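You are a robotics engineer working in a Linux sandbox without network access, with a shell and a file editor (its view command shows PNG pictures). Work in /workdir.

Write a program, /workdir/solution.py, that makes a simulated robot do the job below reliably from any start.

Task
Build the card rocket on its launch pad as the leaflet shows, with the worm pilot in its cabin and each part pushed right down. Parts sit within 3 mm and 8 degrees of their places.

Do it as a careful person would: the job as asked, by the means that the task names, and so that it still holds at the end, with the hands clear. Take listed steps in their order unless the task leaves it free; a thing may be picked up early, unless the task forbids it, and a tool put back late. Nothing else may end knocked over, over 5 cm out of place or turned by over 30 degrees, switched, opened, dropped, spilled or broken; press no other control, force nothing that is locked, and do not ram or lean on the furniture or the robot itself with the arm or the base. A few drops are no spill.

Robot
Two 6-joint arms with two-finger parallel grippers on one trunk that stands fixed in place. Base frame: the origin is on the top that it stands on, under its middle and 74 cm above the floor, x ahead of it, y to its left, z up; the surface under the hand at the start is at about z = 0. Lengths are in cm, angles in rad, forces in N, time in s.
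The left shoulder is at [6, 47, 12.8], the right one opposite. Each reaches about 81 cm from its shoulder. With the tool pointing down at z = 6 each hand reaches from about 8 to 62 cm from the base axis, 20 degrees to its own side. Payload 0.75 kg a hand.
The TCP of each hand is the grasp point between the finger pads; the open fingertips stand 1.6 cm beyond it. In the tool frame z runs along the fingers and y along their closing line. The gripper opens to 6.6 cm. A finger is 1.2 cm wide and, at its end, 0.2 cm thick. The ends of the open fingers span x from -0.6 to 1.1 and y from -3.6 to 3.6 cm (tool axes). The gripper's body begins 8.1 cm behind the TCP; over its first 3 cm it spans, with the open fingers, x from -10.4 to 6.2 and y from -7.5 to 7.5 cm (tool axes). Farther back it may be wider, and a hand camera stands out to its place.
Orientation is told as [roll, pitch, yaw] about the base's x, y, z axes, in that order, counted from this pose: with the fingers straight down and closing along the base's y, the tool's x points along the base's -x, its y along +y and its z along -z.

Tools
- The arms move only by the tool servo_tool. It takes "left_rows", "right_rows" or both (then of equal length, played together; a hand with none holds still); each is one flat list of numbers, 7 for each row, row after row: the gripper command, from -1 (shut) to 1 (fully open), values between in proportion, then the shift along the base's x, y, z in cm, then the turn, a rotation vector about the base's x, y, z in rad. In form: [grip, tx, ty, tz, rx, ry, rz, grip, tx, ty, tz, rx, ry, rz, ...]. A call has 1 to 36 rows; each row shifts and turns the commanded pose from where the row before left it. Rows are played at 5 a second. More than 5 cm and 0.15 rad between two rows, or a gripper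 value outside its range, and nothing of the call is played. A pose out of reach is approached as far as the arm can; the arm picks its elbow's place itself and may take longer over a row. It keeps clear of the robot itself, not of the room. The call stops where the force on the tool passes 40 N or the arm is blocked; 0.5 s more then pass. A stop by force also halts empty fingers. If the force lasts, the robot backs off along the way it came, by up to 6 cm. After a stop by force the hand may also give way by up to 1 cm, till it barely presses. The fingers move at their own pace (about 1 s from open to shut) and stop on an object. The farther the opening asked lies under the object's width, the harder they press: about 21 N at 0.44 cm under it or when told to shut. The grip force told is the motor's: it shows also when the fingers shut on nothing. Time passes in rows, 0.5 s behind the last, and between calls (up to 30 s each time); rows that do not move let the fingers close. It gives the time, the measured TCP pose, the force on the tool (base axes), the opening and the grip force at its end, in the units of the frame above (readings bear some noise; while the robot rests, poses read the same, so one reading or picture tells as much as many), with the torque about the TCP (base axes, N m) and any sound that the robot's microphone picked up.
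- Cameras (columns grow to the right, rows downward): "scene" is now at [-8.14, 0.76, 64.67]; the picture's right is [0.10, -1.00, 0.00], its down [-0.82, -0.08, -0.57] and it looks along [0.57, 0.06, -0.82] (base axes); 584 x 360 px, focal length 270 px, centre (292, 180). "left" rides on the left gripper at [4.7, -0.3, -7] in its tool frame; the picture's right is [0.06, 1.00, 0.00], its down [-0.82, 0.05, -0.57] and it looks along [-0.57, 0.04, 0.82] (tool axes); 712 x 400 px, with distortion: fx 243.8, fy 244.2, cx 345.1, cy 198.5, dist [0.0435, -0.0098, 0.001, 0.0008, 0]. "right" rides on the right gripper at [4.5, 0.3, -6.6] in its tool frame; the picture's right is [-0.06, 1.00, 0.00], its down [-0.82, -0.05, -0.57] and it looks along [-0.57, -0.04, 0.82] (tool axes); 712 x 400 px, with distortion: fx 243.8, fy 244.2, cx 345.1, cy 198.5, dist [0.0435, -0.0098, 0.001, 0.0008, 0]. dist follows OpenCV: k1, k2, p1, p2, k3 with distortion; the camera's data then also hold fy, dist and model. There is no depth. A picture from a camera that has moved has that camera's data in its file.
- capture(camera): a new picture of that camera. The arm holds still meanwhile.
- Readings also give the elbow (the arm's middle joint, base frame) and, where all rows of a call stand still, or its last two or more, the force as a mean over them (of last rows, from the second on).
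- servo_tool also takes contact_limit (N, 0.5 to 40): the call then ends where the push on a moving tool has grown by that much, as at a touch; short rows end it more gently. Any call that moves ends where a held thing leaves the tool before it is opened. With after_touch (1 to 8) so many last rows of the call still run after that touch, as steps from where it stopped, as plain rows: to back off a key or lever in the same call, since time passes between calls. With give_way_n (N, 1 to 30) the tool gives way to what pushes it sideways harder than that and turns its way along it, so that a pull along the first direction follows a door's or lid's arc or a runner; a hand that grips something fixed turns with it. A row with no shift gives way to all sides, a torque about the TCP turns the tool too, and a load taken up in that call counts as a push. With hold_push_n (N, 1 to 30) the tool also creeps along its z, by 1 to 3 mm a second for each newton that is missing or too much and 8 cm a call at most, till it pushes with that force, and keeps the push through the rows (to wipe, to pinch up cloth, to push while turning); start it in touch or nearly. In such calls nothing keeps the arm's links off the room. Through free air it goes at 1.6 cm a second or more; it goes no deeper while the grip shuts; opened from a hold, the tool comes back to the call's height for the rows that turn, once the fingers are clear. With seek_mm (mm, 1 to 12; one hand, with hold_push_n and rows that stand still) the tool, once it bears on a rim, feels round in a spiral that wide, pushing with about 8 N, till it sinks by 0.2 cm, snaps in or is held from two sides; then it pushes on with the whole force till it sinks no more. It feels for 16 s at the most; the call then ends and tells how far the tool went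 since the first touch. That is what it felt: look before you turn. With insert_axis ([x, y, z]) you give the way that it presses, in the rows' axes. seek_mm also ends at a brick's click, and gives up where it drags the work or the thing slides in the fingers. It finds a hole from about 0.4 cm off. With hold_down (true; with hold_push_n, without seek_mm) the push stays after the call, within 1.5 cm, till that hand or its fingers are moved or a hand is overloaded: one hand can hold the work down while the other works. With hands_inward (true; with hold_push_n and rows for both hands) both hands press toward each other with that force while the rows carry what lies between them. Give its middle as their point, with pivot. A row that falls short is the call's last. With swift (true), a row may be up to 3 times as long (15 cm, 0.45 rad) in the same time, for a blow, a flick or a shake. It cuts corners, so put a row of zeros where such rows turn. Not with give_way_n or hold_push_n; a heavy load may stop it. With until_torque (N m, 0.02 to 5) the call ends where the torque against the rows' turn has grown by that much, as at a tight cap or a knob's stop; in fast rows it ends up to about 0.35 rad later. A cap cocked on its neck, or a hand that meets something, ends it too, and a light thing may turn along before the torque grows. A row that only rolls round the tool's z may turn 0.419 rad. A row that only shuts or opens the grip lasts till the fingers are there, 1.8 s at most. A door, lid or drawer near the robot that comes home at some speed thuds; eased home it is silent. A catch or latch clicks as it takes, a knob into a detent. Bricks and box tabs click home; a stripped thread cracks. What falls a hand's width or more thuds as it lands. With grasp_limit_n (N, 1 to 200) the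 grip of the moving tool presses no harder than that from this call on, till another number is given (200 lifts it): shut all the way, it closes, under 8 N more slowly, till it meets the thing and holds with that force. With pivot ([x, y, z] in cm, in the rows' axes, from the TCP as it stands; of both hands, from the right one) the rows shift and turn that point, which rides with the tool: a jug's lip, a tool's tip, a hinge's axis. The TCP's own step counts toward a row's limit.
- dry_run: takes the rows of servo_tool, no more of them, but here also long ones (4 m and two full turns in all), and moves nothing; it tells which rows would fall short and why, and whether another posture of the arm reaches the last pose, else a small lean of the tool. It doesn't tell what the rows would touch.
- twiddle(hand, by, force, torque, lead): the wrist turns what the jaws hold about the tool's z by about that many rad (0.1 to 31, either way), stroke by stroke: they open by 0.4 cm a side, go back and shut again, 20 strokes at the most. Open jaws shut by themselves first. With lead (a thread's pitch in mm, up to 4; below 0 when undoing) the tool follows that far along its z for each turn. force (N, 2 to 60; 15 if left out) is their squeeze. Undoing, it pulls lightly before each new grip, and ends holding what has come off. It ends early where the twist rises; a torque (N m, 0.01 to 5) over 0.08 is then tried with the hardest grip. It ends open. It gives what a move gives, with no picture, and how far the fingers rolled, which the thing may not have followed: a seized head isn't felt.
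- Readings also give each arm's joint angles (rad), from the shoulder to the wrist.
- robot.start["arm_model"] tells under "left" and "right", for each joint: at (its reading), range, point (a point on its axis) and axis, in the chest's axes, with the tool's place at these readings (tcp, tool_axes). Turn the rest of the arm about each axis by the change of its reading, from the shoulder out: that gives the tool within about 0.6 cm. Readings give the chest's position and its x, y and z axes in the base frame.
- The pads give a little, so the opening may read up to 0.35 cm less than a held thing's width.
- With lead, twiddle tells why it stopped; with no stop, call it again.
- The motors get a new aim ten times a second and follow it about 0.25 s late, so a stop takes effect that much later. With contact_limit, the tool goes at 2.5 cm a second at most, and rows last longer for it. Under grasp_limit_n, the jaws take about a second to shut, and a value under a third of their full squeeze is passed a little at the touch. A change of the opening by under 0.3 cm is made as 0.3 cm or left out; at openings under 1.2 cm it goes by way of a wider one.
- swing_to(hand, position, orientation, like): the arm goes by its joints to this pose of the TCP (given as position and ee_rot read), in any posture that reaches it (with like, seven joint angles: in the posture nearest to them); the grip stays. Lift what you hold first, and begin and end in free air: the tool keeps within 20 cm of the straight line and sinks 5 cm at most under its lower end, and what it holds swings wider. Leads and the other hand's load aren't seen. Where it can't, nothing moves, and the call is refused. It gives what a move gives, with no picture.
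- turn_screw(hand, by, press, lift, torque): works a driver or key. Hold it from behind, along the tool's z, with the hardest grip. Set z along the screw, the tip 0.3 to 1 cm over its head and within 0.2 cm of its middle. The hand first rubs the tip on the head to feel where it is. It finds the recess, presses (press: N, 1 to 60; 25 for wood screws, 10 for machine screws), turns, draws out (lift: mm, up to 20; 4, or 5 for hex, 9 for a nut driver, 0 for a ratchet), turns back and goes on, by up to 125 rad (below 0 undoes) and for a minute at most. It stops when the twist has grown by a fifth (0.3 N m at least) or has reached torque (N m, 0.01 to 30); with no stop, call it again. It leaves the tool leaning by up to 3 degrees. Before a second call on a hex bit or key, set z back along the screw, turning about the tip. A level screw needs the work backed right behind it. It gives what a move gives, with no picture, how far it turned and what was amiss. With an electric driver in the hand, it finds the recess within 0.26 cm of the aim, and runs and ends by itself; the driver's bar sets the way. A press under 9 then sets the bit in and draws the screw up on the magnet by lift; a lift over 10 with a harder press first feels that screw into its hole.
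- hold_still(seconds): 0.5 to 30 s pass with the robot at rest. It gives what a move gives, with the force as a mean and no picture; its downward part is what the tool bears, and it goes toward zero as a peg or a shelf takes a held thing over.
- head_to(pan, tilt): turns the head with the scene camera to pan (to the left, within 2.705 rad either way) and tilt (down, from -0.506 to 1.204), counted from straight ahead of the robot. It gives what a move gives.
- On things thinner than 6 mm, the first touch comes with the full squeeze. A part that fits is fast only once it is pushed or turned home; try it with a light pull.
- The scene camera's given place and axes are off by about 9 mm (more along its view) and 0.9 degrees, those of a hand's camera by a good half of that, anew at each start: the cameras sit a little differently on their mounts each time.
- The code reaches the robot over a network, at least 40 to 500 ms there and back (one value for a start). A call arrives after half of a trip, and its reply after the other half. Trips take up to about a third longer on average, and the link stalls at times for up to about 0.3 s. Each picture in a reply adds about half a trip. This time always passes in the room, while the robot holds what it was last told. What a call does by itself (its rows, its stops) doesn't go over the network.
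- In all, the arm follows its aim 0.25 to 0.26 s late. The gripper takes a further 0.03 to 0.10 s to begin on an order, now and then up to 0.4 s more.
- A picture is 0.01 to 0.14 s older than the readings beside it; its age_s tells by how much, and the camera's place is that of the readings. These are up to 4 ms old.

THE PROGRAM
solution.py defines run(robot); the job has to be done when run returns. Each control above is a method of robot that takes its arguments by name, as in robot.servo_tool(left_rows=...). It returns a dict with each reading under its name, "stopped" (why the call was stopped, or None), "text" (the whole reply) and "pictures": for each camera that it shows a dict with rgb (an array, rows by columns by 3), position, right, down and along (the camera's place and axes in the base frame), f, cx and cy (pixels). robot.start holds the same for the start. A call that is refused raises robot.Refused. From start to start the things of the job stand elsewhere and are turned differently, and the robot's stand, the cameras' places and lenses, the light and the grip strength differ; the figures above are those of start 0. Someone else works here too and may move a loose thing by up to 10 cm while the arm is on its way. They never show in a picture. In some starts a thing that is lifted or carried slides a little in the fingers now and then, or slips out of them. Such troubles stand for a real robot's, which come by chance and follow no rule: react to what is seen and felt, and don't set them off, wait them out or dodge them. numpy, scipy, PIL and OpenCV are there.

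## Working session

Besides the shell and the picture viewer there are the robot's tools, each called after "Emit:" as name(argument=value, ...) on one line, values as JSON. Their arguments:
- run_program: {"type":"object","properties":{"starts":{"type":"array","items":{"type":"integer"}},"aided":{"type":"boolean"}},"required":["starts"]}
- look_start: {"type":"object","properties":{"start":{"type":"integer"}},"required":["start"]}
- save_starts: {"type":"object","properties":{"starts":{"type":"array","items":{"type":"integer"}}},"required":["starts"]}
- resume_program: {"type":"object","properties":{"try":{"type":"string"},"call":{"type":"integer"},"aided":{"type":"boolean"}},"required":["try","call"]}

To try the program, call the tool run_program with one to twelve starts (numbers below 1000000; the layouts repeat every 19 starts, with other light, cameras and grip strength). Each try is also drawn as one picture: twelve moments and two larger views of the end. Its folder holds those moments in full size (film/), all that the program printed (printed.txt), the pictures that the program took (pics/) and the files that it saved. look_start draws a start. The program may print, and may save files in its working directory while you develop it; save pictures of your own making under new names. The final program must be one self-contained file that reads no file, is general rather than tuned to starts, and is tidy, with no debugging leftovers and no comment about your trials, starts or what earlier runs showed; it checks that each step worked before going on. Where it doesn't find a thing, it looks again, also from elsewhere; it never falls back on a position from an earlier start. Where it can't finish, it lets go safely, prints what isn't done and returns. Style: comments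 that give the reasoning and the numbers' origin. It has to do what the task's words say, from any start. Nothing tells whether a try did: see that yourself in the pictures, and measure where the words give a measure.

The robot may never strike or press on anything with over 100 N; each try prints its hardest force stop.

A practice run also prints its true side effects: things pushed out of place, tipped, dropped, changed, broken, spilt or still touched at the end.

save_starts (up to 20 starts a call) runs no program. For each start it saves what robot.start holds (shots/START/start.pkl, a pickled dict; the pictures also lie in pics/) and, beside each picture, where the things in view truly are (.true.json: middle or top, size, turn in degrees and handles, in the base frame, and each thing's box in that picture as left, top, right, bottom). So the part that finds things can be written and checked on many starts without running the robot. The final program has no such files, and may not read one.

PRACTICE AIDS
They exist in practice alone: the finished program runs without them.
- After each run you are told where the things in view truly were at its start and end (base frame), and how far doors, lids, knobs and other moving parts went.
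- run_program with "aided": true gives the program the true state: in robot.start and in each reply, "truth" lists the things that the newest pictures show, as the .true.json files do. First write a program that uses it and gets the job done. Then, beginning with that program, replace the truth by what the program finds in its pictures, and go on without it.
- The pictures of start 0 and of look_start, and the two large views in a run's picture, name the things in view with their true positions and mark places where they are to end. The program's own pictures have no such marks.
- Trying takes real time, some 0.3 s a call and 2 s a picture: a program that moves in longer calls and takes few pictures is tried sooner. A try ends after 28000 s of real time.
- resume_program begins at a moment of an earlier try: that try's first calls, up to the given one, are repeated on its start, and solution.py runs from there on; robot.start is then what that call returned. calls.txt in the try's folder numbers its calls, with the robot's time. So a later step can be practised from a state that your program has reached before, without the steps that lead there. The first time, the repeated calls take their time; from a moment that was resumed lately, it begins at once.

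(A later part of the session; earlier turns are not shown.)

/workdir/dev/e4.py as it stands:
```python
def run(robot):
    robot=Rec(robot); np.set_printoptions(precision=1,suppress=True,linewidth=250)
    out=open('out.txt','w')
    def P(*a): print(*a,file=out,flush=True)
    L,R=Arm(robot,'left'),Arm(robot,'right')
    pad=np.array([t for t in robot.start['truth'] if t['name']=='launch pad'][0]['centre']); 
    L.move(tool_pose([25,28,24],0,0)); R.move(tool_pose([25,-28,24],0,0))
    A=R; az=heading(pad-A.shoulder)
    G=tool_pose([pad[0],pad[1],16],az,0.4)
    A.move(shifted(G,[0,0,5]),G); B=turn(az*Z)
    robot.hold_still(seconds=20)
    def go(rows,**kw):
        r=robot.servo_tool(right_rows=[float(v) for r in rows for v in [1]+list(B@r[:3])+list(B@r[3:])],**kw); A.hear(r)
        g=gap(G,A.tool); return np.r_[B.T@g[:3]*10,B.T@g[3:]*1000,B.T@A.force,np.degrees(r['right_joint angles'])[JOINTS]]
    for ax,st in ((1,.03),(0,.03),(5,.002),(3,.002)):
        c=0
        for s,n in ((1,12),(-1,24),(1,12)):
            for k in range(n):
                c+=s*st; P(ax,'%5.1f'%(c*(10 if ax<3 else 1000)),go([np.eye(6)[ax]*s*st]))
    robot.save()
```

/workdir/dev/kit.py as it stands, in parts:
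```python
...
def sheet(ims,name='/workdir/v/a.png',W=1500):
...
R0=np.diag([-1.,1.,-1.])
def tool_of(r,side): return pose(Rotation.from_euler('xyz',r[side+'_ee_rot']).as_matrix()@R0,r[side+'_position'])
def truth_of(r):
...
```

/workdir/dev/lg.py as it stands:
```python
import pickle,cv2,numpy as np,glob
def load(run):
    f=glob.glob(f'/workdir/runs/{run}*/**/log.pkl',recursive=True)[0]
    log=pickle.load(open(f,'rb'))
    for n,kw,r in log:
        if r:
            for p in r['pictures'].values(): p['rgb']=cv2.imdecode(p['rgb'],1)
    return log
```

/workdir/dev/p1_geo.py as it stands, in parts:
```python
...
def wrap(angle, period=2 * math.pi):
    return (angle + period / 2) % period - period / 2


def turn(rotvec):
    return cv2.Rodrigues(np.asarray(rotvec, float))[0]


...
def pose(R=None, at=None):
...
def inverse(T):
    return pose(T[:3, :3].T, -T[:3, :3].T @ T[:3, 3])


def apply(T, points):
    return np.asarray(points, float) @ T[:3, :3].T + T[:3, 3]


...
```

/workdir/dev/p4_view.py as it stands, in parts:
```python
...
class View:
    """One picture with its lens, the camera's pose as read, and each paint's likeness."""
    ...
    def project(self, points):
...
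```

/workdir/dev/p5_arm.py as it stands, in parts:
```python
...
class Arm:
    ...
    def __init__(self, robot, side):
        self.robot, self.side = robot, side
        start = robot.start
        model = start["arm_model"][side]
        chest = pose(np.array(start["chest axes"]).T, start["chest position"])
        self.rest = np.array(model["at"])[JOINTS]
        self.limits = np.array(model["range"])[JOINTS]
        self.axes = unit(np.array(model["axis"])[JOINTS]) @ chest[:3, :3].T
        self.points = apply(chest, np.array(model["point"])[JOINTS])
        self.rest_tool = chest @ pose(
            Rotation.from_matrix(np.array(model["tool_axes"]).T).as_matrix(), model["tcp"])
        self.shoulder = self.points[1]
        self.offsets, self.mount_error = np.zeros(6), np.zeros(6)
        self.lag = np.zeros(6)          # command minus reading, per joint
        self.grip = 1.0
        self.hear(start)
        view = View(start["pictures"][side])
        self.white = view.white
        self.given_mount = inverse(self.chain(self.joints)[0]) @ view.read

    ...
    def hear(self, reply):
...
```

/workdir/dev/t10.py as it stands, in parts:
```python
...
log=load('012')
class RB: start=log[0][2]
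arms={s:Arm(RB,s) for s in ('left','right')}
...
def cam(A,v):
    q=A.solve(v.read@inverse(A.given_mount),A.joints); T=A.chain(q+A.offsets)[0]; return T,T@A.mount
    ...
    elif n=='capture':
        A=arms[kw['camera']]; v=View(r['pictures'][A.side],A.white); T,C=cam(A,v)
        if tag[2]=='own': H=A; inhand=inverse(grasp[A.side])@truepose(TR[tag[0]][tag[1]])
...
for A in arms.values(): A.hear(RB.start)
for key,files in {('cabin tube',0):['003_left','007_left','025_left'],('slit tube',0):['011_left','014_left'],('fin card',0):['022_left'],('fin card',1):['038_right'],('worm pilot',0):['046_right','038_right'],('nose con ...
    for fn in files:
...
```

View /workdir/v/a.png

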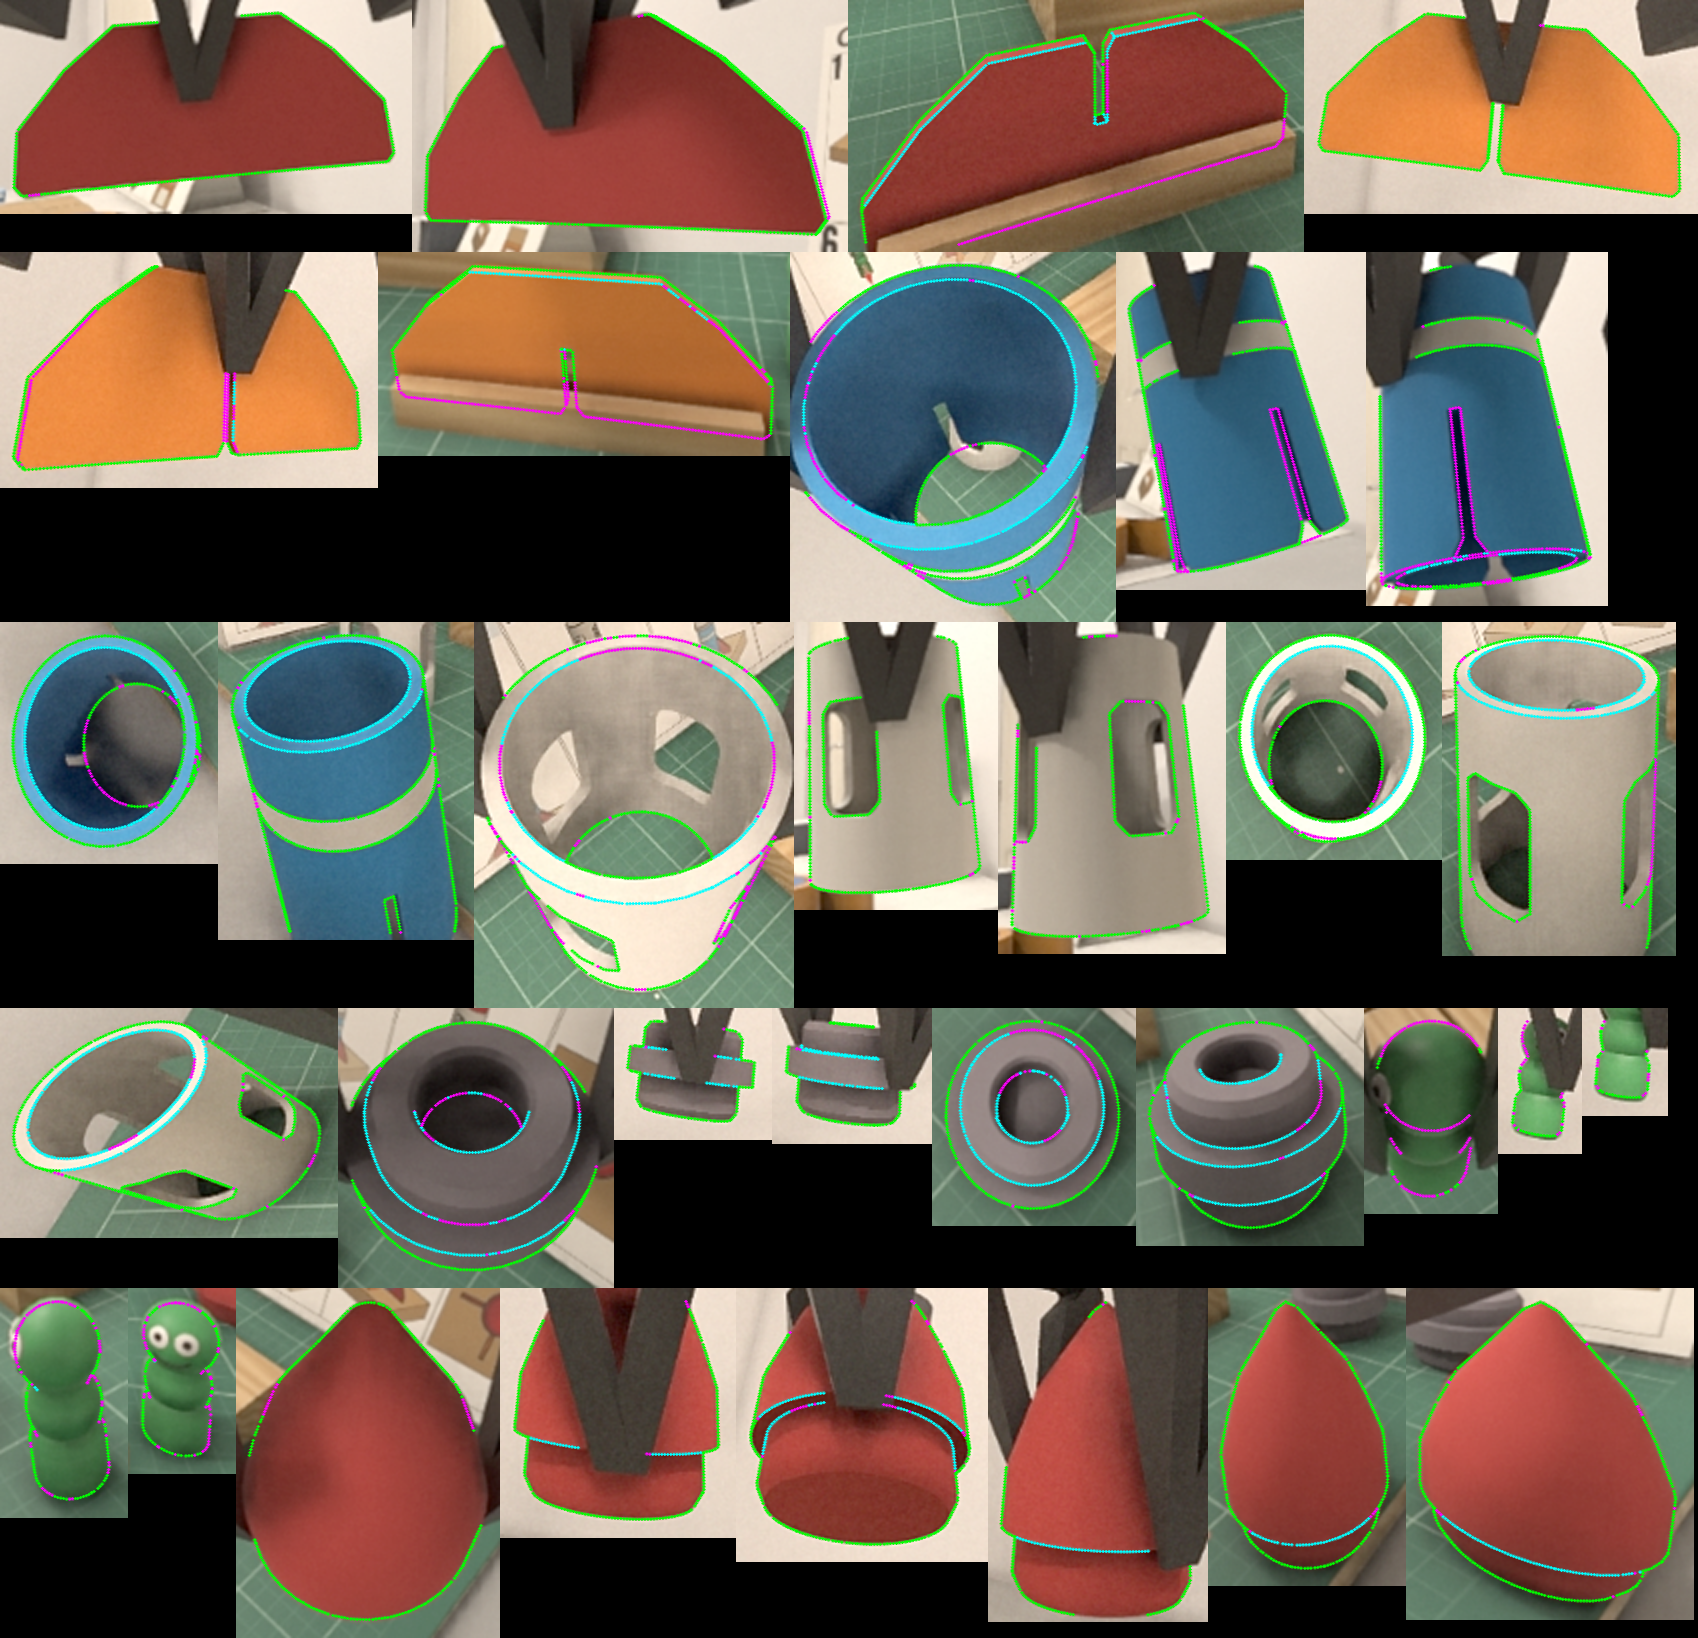

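```bash
cd /workdir/dev
cat > t11.py <<'EOF'
from kit import *
import json,pickle
ims=[]
for s in range(19):
    T={}
    for f in glob.glob(f'/workdir/shots/{s}/pics/*.true.json'):
        for t in json.load(open(f))['things']:
            if not any(u['centre']==t['centre'] for u in T.get(t['name'],[])): T.setdefault(t['name'],[]).append(t)
    b=T['rocket project board'][0]; B=pose(turn(math.radians(b['yaw'])*Z),np.array(b['centre'])*[1,1,0])
    print(s,b['centre'],b['yaw'],b['size'],'|',' '.join('%s %s %d/%d'%(n.split()[-1][:4],apply(inverse(B),t['centre']).round(1),wrap(t['yaw']-b['yaw'],360),t['tilt']) for n in ('rocket leaflet','launch pad','fin card') for t in T[n]))
    st=pickle.load(open(f'/workdir/shots/{s}/start.pkl','rb')); print('      ',st['left_position'],st['right_position'],st['chest position'],np.round(st['pictures']['scene']['position'],1),st['head pan, tilt'])
    if s in (0,1,5,16,17,10,6,15,4):
        im=st['pictures']['scene']['rgb'][60:320,130:470,::-1]; im=cv2.resize(im,None,fx=1.5,fy=1.5,interpolation=cv2.INTER_CUBIC); cv2.putText(im,'%d pad yaw %d'%(s,T['launch pad'][0]['yaw']),(5,15),0,.6,(0,255,255),2); ims.append(im)
sheet(ims,W=1600)
EOF
python3 t11.py
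```

```text
0 [41.1, -0.1, 1.2] -89.0 [46.0, 53.0, 2.3] | leaf [-0.  15.9 14.2] 0/0 pad [-0.  -7.5  2.4] 0/0 card [ -8.1 -21.    3.6] 0/0 card [  7.9 -20.9   3.6] 0/0
       [33.73, 11.01, 22.94] [31.75, -15.71, 22.99] [-0.0, 0.02, 12.78] [-8.1  0.8 64.7] [0.096, 0.965]
1 [38.0, -3.3, 1.2] -80.0 [46.0, 53.0, 2.3] | leaf [-0.  15.8 14.2] 0/0 pad [ 0.4 -6.3  2.4] -137/0 card [ -8.  -21.    3.6] 0/0 card [  8.1 -21.    3.6] 0/0
       [34.92, 6.23, 22.92] [35.24, -22.48, 23.12] [0.02, 0.01, 12.8] [-9.1 -2.8 64.2] [-0.389, 1.025]
2 [46.2, -2.5, 1.2] -90.0 [46.0, 53.0, 2.3] | leaf [ 0.  15.9 14.2] 0/0 pad [-0.  -7.5  2.4] 0/0 card [ -8.  -21.    3.6] 0/0 card [  8.  -21.    3.6] 0/0
       [34.67, 7.27, 22.87] [30.71, -17.62, 25.42] [-0.01, 0.02, 12.81] [-8.2  0.  64.6] [0.002, 0.981]
3 [37.3, -9.3, 1.2] -93.0 [46.0, 53.0, 2.3] | leaf [-0.1 15.9 14.2] 0/0 pad [ 0.1 -7.5  2.4] 0/0 card [ -7.8 -21.    3.6] 0/0 card [  8.2 -20.9   3.6] 0/0
       [28.98, 1.64, 22.89] [31.37, -34.06, 32.42] [-0.01, 0.02, 12.81] [-9.4  0.3 63.4] [0.044, 1.136]
4 [41.6, -7.8, 1.2] -91.0 [46.0, 53.0, 2.3] | leaf [ 0.1 15.9 14.2] 0/0 pad [ 0.  -7.5  2.4] 0/0 card [ -8.  -20.9   3.6] 0/0 card [  7.9 -21.    3.6] 0/0
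       [34.79, 6.85, 22.92] [30.23, -28.96, 34.41] [0.01, 0.0, 12.78] [-8.4 -0.1 64.4] [-0.016, 1.0]
5 [44.3, -0.6, 1.2] -96.0 [46.0, 53.0, 2.3] | leaf [-0.2 15.9 14.2] 0/0 pad [ 2.4 -6.6  2.4] -104/0 card [ -7.8 -21.    3.6] 0/0 card [  8.1 -21.    3.6] 0/0
       [34.24, 9.22, 23.01] [32.99, -12.9, 23.05] [0.01, -0.0, 12.82] [-9.2  2.3 64. ] [0.328, 1.056]
6 [36.2, -2.5, 1.2] -90.0 [46.0, 53.0, 2.3] | leaf [ 0.  15.9 14.2] 0/0 pad [-0.  -7.5  2.4] 0/0 card [ -8.  -21.    3.6] 0/0 card [  8.  -21.    3.6] 0/0
       [34.63, 7.51, 22.83] [31.72, -15.85, 26.25] [0.01, -0.01, 12.8] [-9.1  1.9 63.9] [0.274, 1.066]
7 [36.2, -7.5, 1.2] -90.0 [46.0, 53.0, 2.3] | leaf [ 0.  15.9 14.2] 0/0 pad [ 0.  -7.5  2.4] 0/0 card [ -8.  -21.    3.6] 0/0 card [  8.  -21.    3.6] 0/0
       [39.65, 46.95, 25.89] [38.03, -36.23, 26.43] [-0.01, 0.02, 12.78] [-9.1 -2.8 64.2] [-0.394, 1.03]
8 [33.5, -1.4, 1.2] -92.0 [46.0, 53.0, 2.3] | leaf [ 0.  15.9 14.2] 0/0 pad [ 0.1 -7.5  2.4] 0/0 card [ -8.  -21.    3.6] 0/0 card [  8.  -20.9   3.6] 0/0
       [27.65, 8.95, 27.67] [31.17, -16.8, 28.86] [0.0, 0.01, 12.81] [-8.8 -0.7 64. ] [-0.093, 1.058]
9 [39.4, -8.4, 1.2] -95.0 [46.0, 53.0, 2.3] | leaf [-0.2 15.8 14.2] 0/0 pad [ 0.1 -7.5  2.4] 0/0 card [ -7.9 -21.1   3.6] 0/0 card [  8.2 -21.    3.6] 0/0
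       [35.25, 3.63, 22.85] [33.68, -24.81, 25.73] [0.01, -0.01, 12.82] [-9.4 -1.4 63.5] [-0.211, 1.122]
10 [36.2, -2.5, 1.2] -90.0 [46.0, 53.0, 2.3] | leaf [ 0.  15.9 14.2] 0/0 pad [-0.  -7.5  2.4] 0/0 card [ -8.  -21.    3.6] 0/0 card [  8.  -21.    3.6] 0/0
       [33.8, 10.72, 22.93] [30.47, -18.08, 29.14] [-0.0, -0.01, 12.79] [-9.3 -1.1 63.6] [-0.169, 1.112]
11 [42.7, 1.1, 1.2] -81.0 [46.0, 53.0, 2.3] | leaf [ 0.1 15.9 14.2] 0/0 pad [ 0.  -7.5  2.4] 0/0 card [ -8.1 -20.9   3.6] 0/0 card [  8.  -21.    3.6] 0/0
       [34.2, 9.32, 22.96] [31.27, -16.64, 23.03] [0.02, 0.03, 12.79] [-8.  -1.8 65.1] [-0.225, 0.918]
12 [40.8, -0.2, 1.2] -81.0 [46.0, 53.0, 2.3] | leaf [ 0.1 15.8 14.2] 0/0 pad [-0.1 -7.5  2.4] 0/0 card [ -8.1 -21.    3.6] 0/0 card [  7.9 -21.1   3.6] 0/0
       [34.55, 8.05, 22.85] [38.23, -28.07, 23.08] [-0.01, 0.0, 12.79] [-8.9  1.6 64. ] [0.223, 1.049]
13 [38.5, -7.7, 1.2] -93.0 [46.0, 53.0, 2.3] | leaf [-0.  15.8 14.2] 0/0 pad [-0.  -7.5  2.4] 0/0 card [ -8.  -21.    3.6] 0/0 card [  8.  -21.    3.6] 0/0
       [34.45, 8.28, 22.86] [29.16, -20.06, 31.1] [-0.0, 0.01, 12.8] [-8.3  0.4 64.5] [0.049, 0.993]
14 [35.9, 0.4, 1.2] -87.0 [46.0, 53.0, 2.3] | leaf [ 0.1 15.8 14.2] 0/0 pad [ 0.  -7.5  2.4] 0/0 card [ -8.1 -21.    3.6] 0/0 card [  7.9 -21.    3.6] 0/0
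       [32.58, 14.03, 23.0] [32.61, -13.83, 22.9] [-0.0, -0.0, 12.8] [-9.  -0.9 63.8] [-0.122, 1.079]
15 [40.5, -9.0, 1.2] -93.0 [46.0, 53.0, 2.3] | leaf [-0.1 15.8 14.2] 0/0 pad [-0.  -7.5  2.4] 0/0 card [ -7.9 -21.    3.6] 0/0 card [  8.1 -21.    3.6] 0/0
       [34.94, 5.89, 22.87] [34.42, -23.74, 25.78] [0.0, 0.0, 12.79] [-8.9  0.1 63.9] [0.012, 1.072]
16 [35.1, -4.8, 1.2] -88.0 [46.0, 53.0, 2.3] | leaf [-0.  15.8 14.2] 0/0 pad [ 1.1 -7.4  2.4] -134/0 card [ -8.  -21.    3.6] 0/0 card [  8.  -21.    3.6] 0/0
       [34.48, 8.39, 22.96] [29.5, -19.7, 29.67] [0.03, -0.01, 12.81] [-8.6  0.6 64.1] [0.075, 1.038]
17 [41.2, 0.3, 1.2] -92.0 [46.0, 53.0, 2.3] | leaf [ 0.  15.9 14.2] 0/0 pad [-2.9 -6.4  2.4] -151/0 card [ -8.  -21.    3.6] 0/0 card [  8.  -21.    3.6] 0/0
       [33.34, 12.0, 23.1] [33.33, -12.06, 23.03] [0.02, -0.0, 12.8] [-8.8  1.7 64.2] [0.236, 1.026]
18 [41.2, -2.5, 1.2] -90.0 [46.0, 53.0, 2.3] | leaf [ 0.  15.9 14.2] 0/0 pad [-0.  -7.5  2.4] 0/0 card [ -8.  -21.    3.6] 0/0 card [  8.  -21.    3.6] 0/0
       [27.98, 7.71, 28.27] [31.18, -16.83, 27.76] [0.0, -0.0, 12.81] [-8.6 -1.  64.2] [-0.14, 1.028]
```

View /workdir/v/a.png

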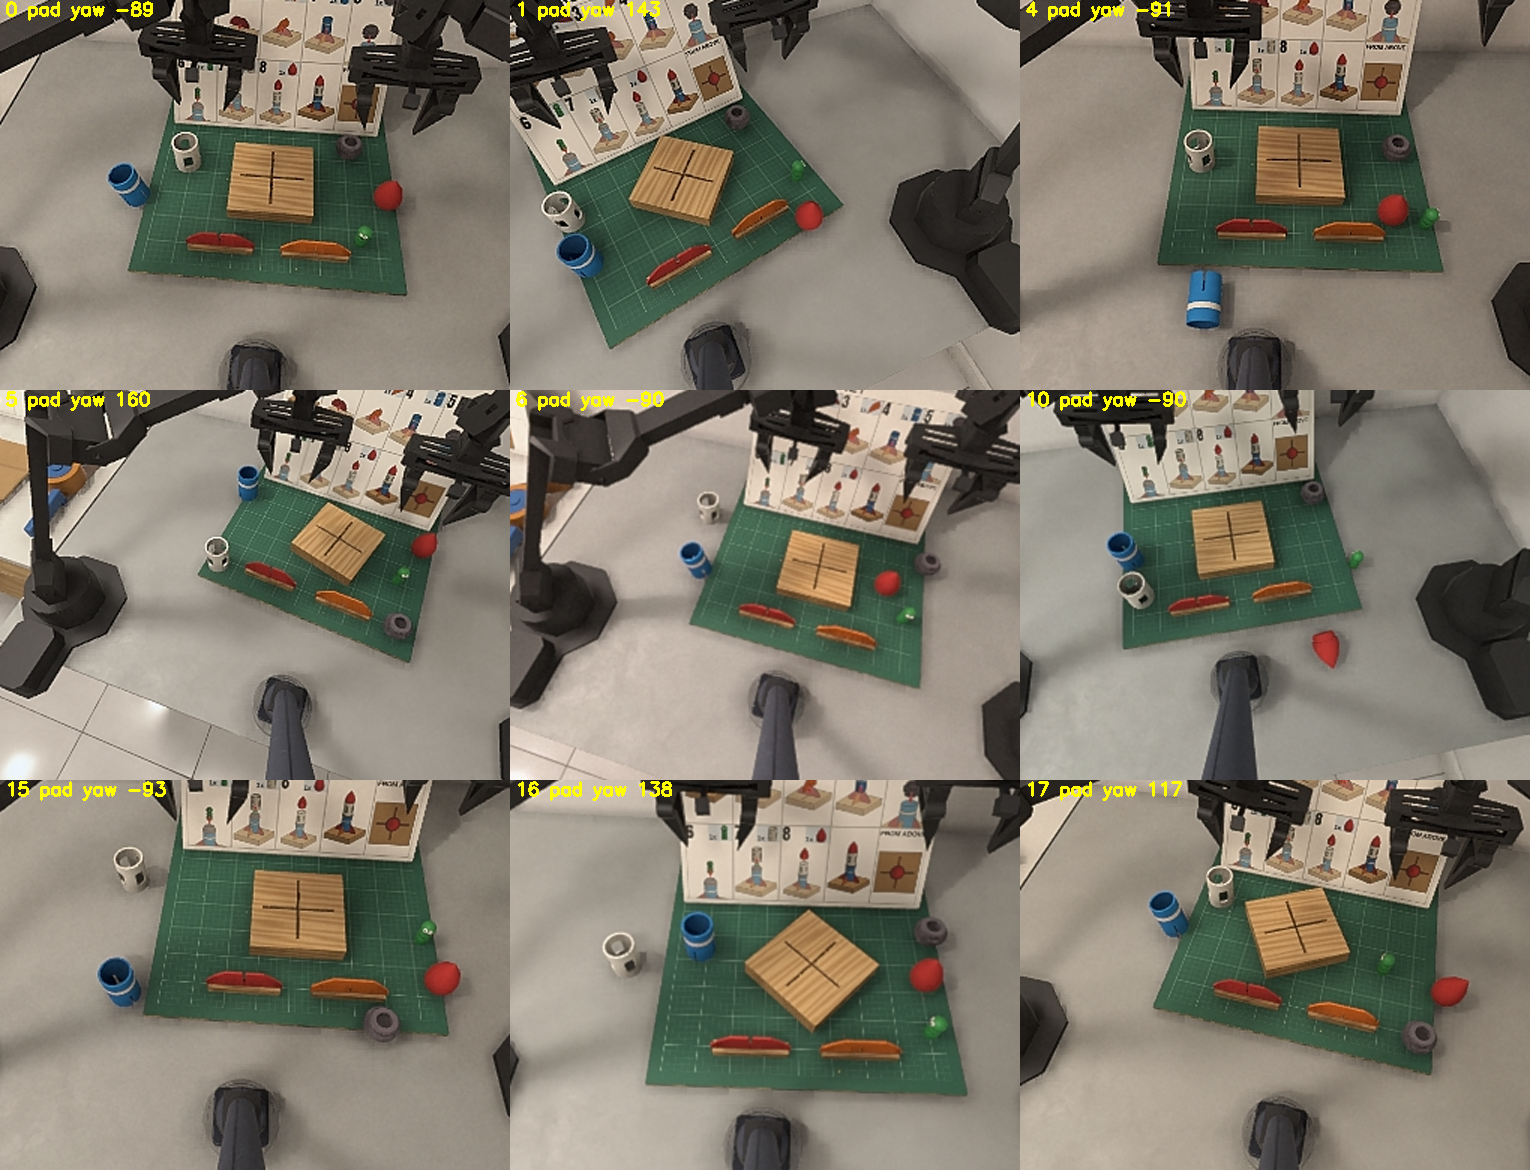

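```bash
cd /workdir/dev; cat > t12.py <<'EOF'
from t10 import *
def wire(im,v,T,lo,hi,col):
    c=np.array(list(itertools.product(*zip(lo,hi))))
    for a,b in itertools.combinations(range(8),2):
        if (c[a]!=c[b]).sum()==1:
            P=apply(T,np.linspace(c[a],c[b],12)); P=P[P[:,2]>1]
            if len(P)>1: cv2.polylines(im,[np.rint((v.project(P)+.5)*2*16-8).astype(np.int32)],False,col,1,cv2.LINE_AA,4)
def big(v): return cv2.resize((255*(v.rgb[...,::-1]/255)**.6).astype(np.uint8),None,fx=2,fy=2,interpolation=cv2.INTER_CUBIC)
ims=[]
B=pose(turn(math.radians(1)*Z),[41.1,-0.1,0])
for fn,box in (('022_left',(150,0,620,400)),('038_right',(150,0,620,400)),('018_left',(0,0,520,130))):
    p=json.load(open(f'/workdir/runs/004_start0/pics/{fn}.json')); p['rgb']=cv2.imread(f'/workdir/runs/004_start0/pics/{fn}.png')[...,::-1]
    A=arms[fn[4:]]; v=View(p,A.white); T,C=cam(A,v); im=big(v); C=inverse(C)@B
    for s in (1,-1): wire(im,v,C@pose(at=[-21,8*s,0]),(-.8,-5.6,.9),(.8,5.6,2.3),(0,255,0))
    wire(im,v,C,(-26.5,-23,0),(26.5,23,.9),(255,0,0))
    wire(im,v,C@pose(turn(math.radians(26.8)*Y),[6.25,0,.9]),(0,-21,0),(.1,21,29.7),(0,0,255))
    ims.append(im[2*box[1]:2*box[3],2*box[0]:2*box[2]][::-1,::-1])
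for n,kw,r in log[1:]:
    if n=='note': tag=kw[1]
    elif n=='capture':
        if tag in (('worm pilot',0,'far'),('fin card',1,'side'),('fin card',1,'far2')):
            A=arms[kw['camera']]; v=View(r['pictures'][A.side],A.white); T,C=cam(A,v); H=arms['right']; im=big(v); C=inverse(C)@H.tool
            wire(im,v,C,(-3,-7.5,-12),(3,7.5,-8.1),(0,255,0)); wire(im,v,C,(-10.4,-2.4,-14),(-4,2.4,-8.1),(0,0,255)); wire(im,v,C,(3,-1.6,-10),(6.2,1.6,-6.4),(255,0,0))
            ims.append(im[160:800,400:950][::-1,::-1])
    else:
        for A in arms.values(): A.hear(r)
sheet(ims,W=1900)
m=RB.start['arm_model']['left']
for k in m: print(k,np.round(m[k],3).tolist())
EOF
python3 t12.py
```

```text
at [0.915, 0.354, 0.0, 1.082, 0.0, 1.72, 0.914]
range [[-3.054, 3.054], [-1.815, 1.222], [0.0, 0.0], [0.035, 3.107], [-3.054, 3.054], [-1.833, 2.199], [-3.054, 3.054]]
point [[6.0, 47.0, -4.8], [6.0, 47.0, 0.0], [6.0, 47.0, 0.0], [15.75, 34.33, 26.08], [27.84, 18.63, 28.77], [33.89, 10.78, 30.11], [33.8, 10.9, 19.64]]
axis [[0.0, 0.0, -1.0], [0.792, 0.61, 0.0], [0.0, 0.0, 0.0], [0.792, 0.61, 0.0], [-0.604, 0.785, -0.134], [0.792, 0.61, 0.0], [0.008, -0.011, 1.0]]Traceback (most recent call last):
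  File "/workdir/dev/t12.py", line 29, in <module>
    for k in m: print(k,np.round(m[k],3).tolist())
                        ~~~~~~~~^^^^^^^^
    return _wrapfunc(a, 'round', decimals=decimals, out=out)
    return _wrapit(obj, method, *args, **kwds)
    result = getattr(arr, method)(*args, **kwds)
numpy._core._exceptions._UFuncOutputCastingError: Cannot cast ufunc 'multiply' output from dtype('float64') to dtype('bool') with casting rule 'same_kind'
```

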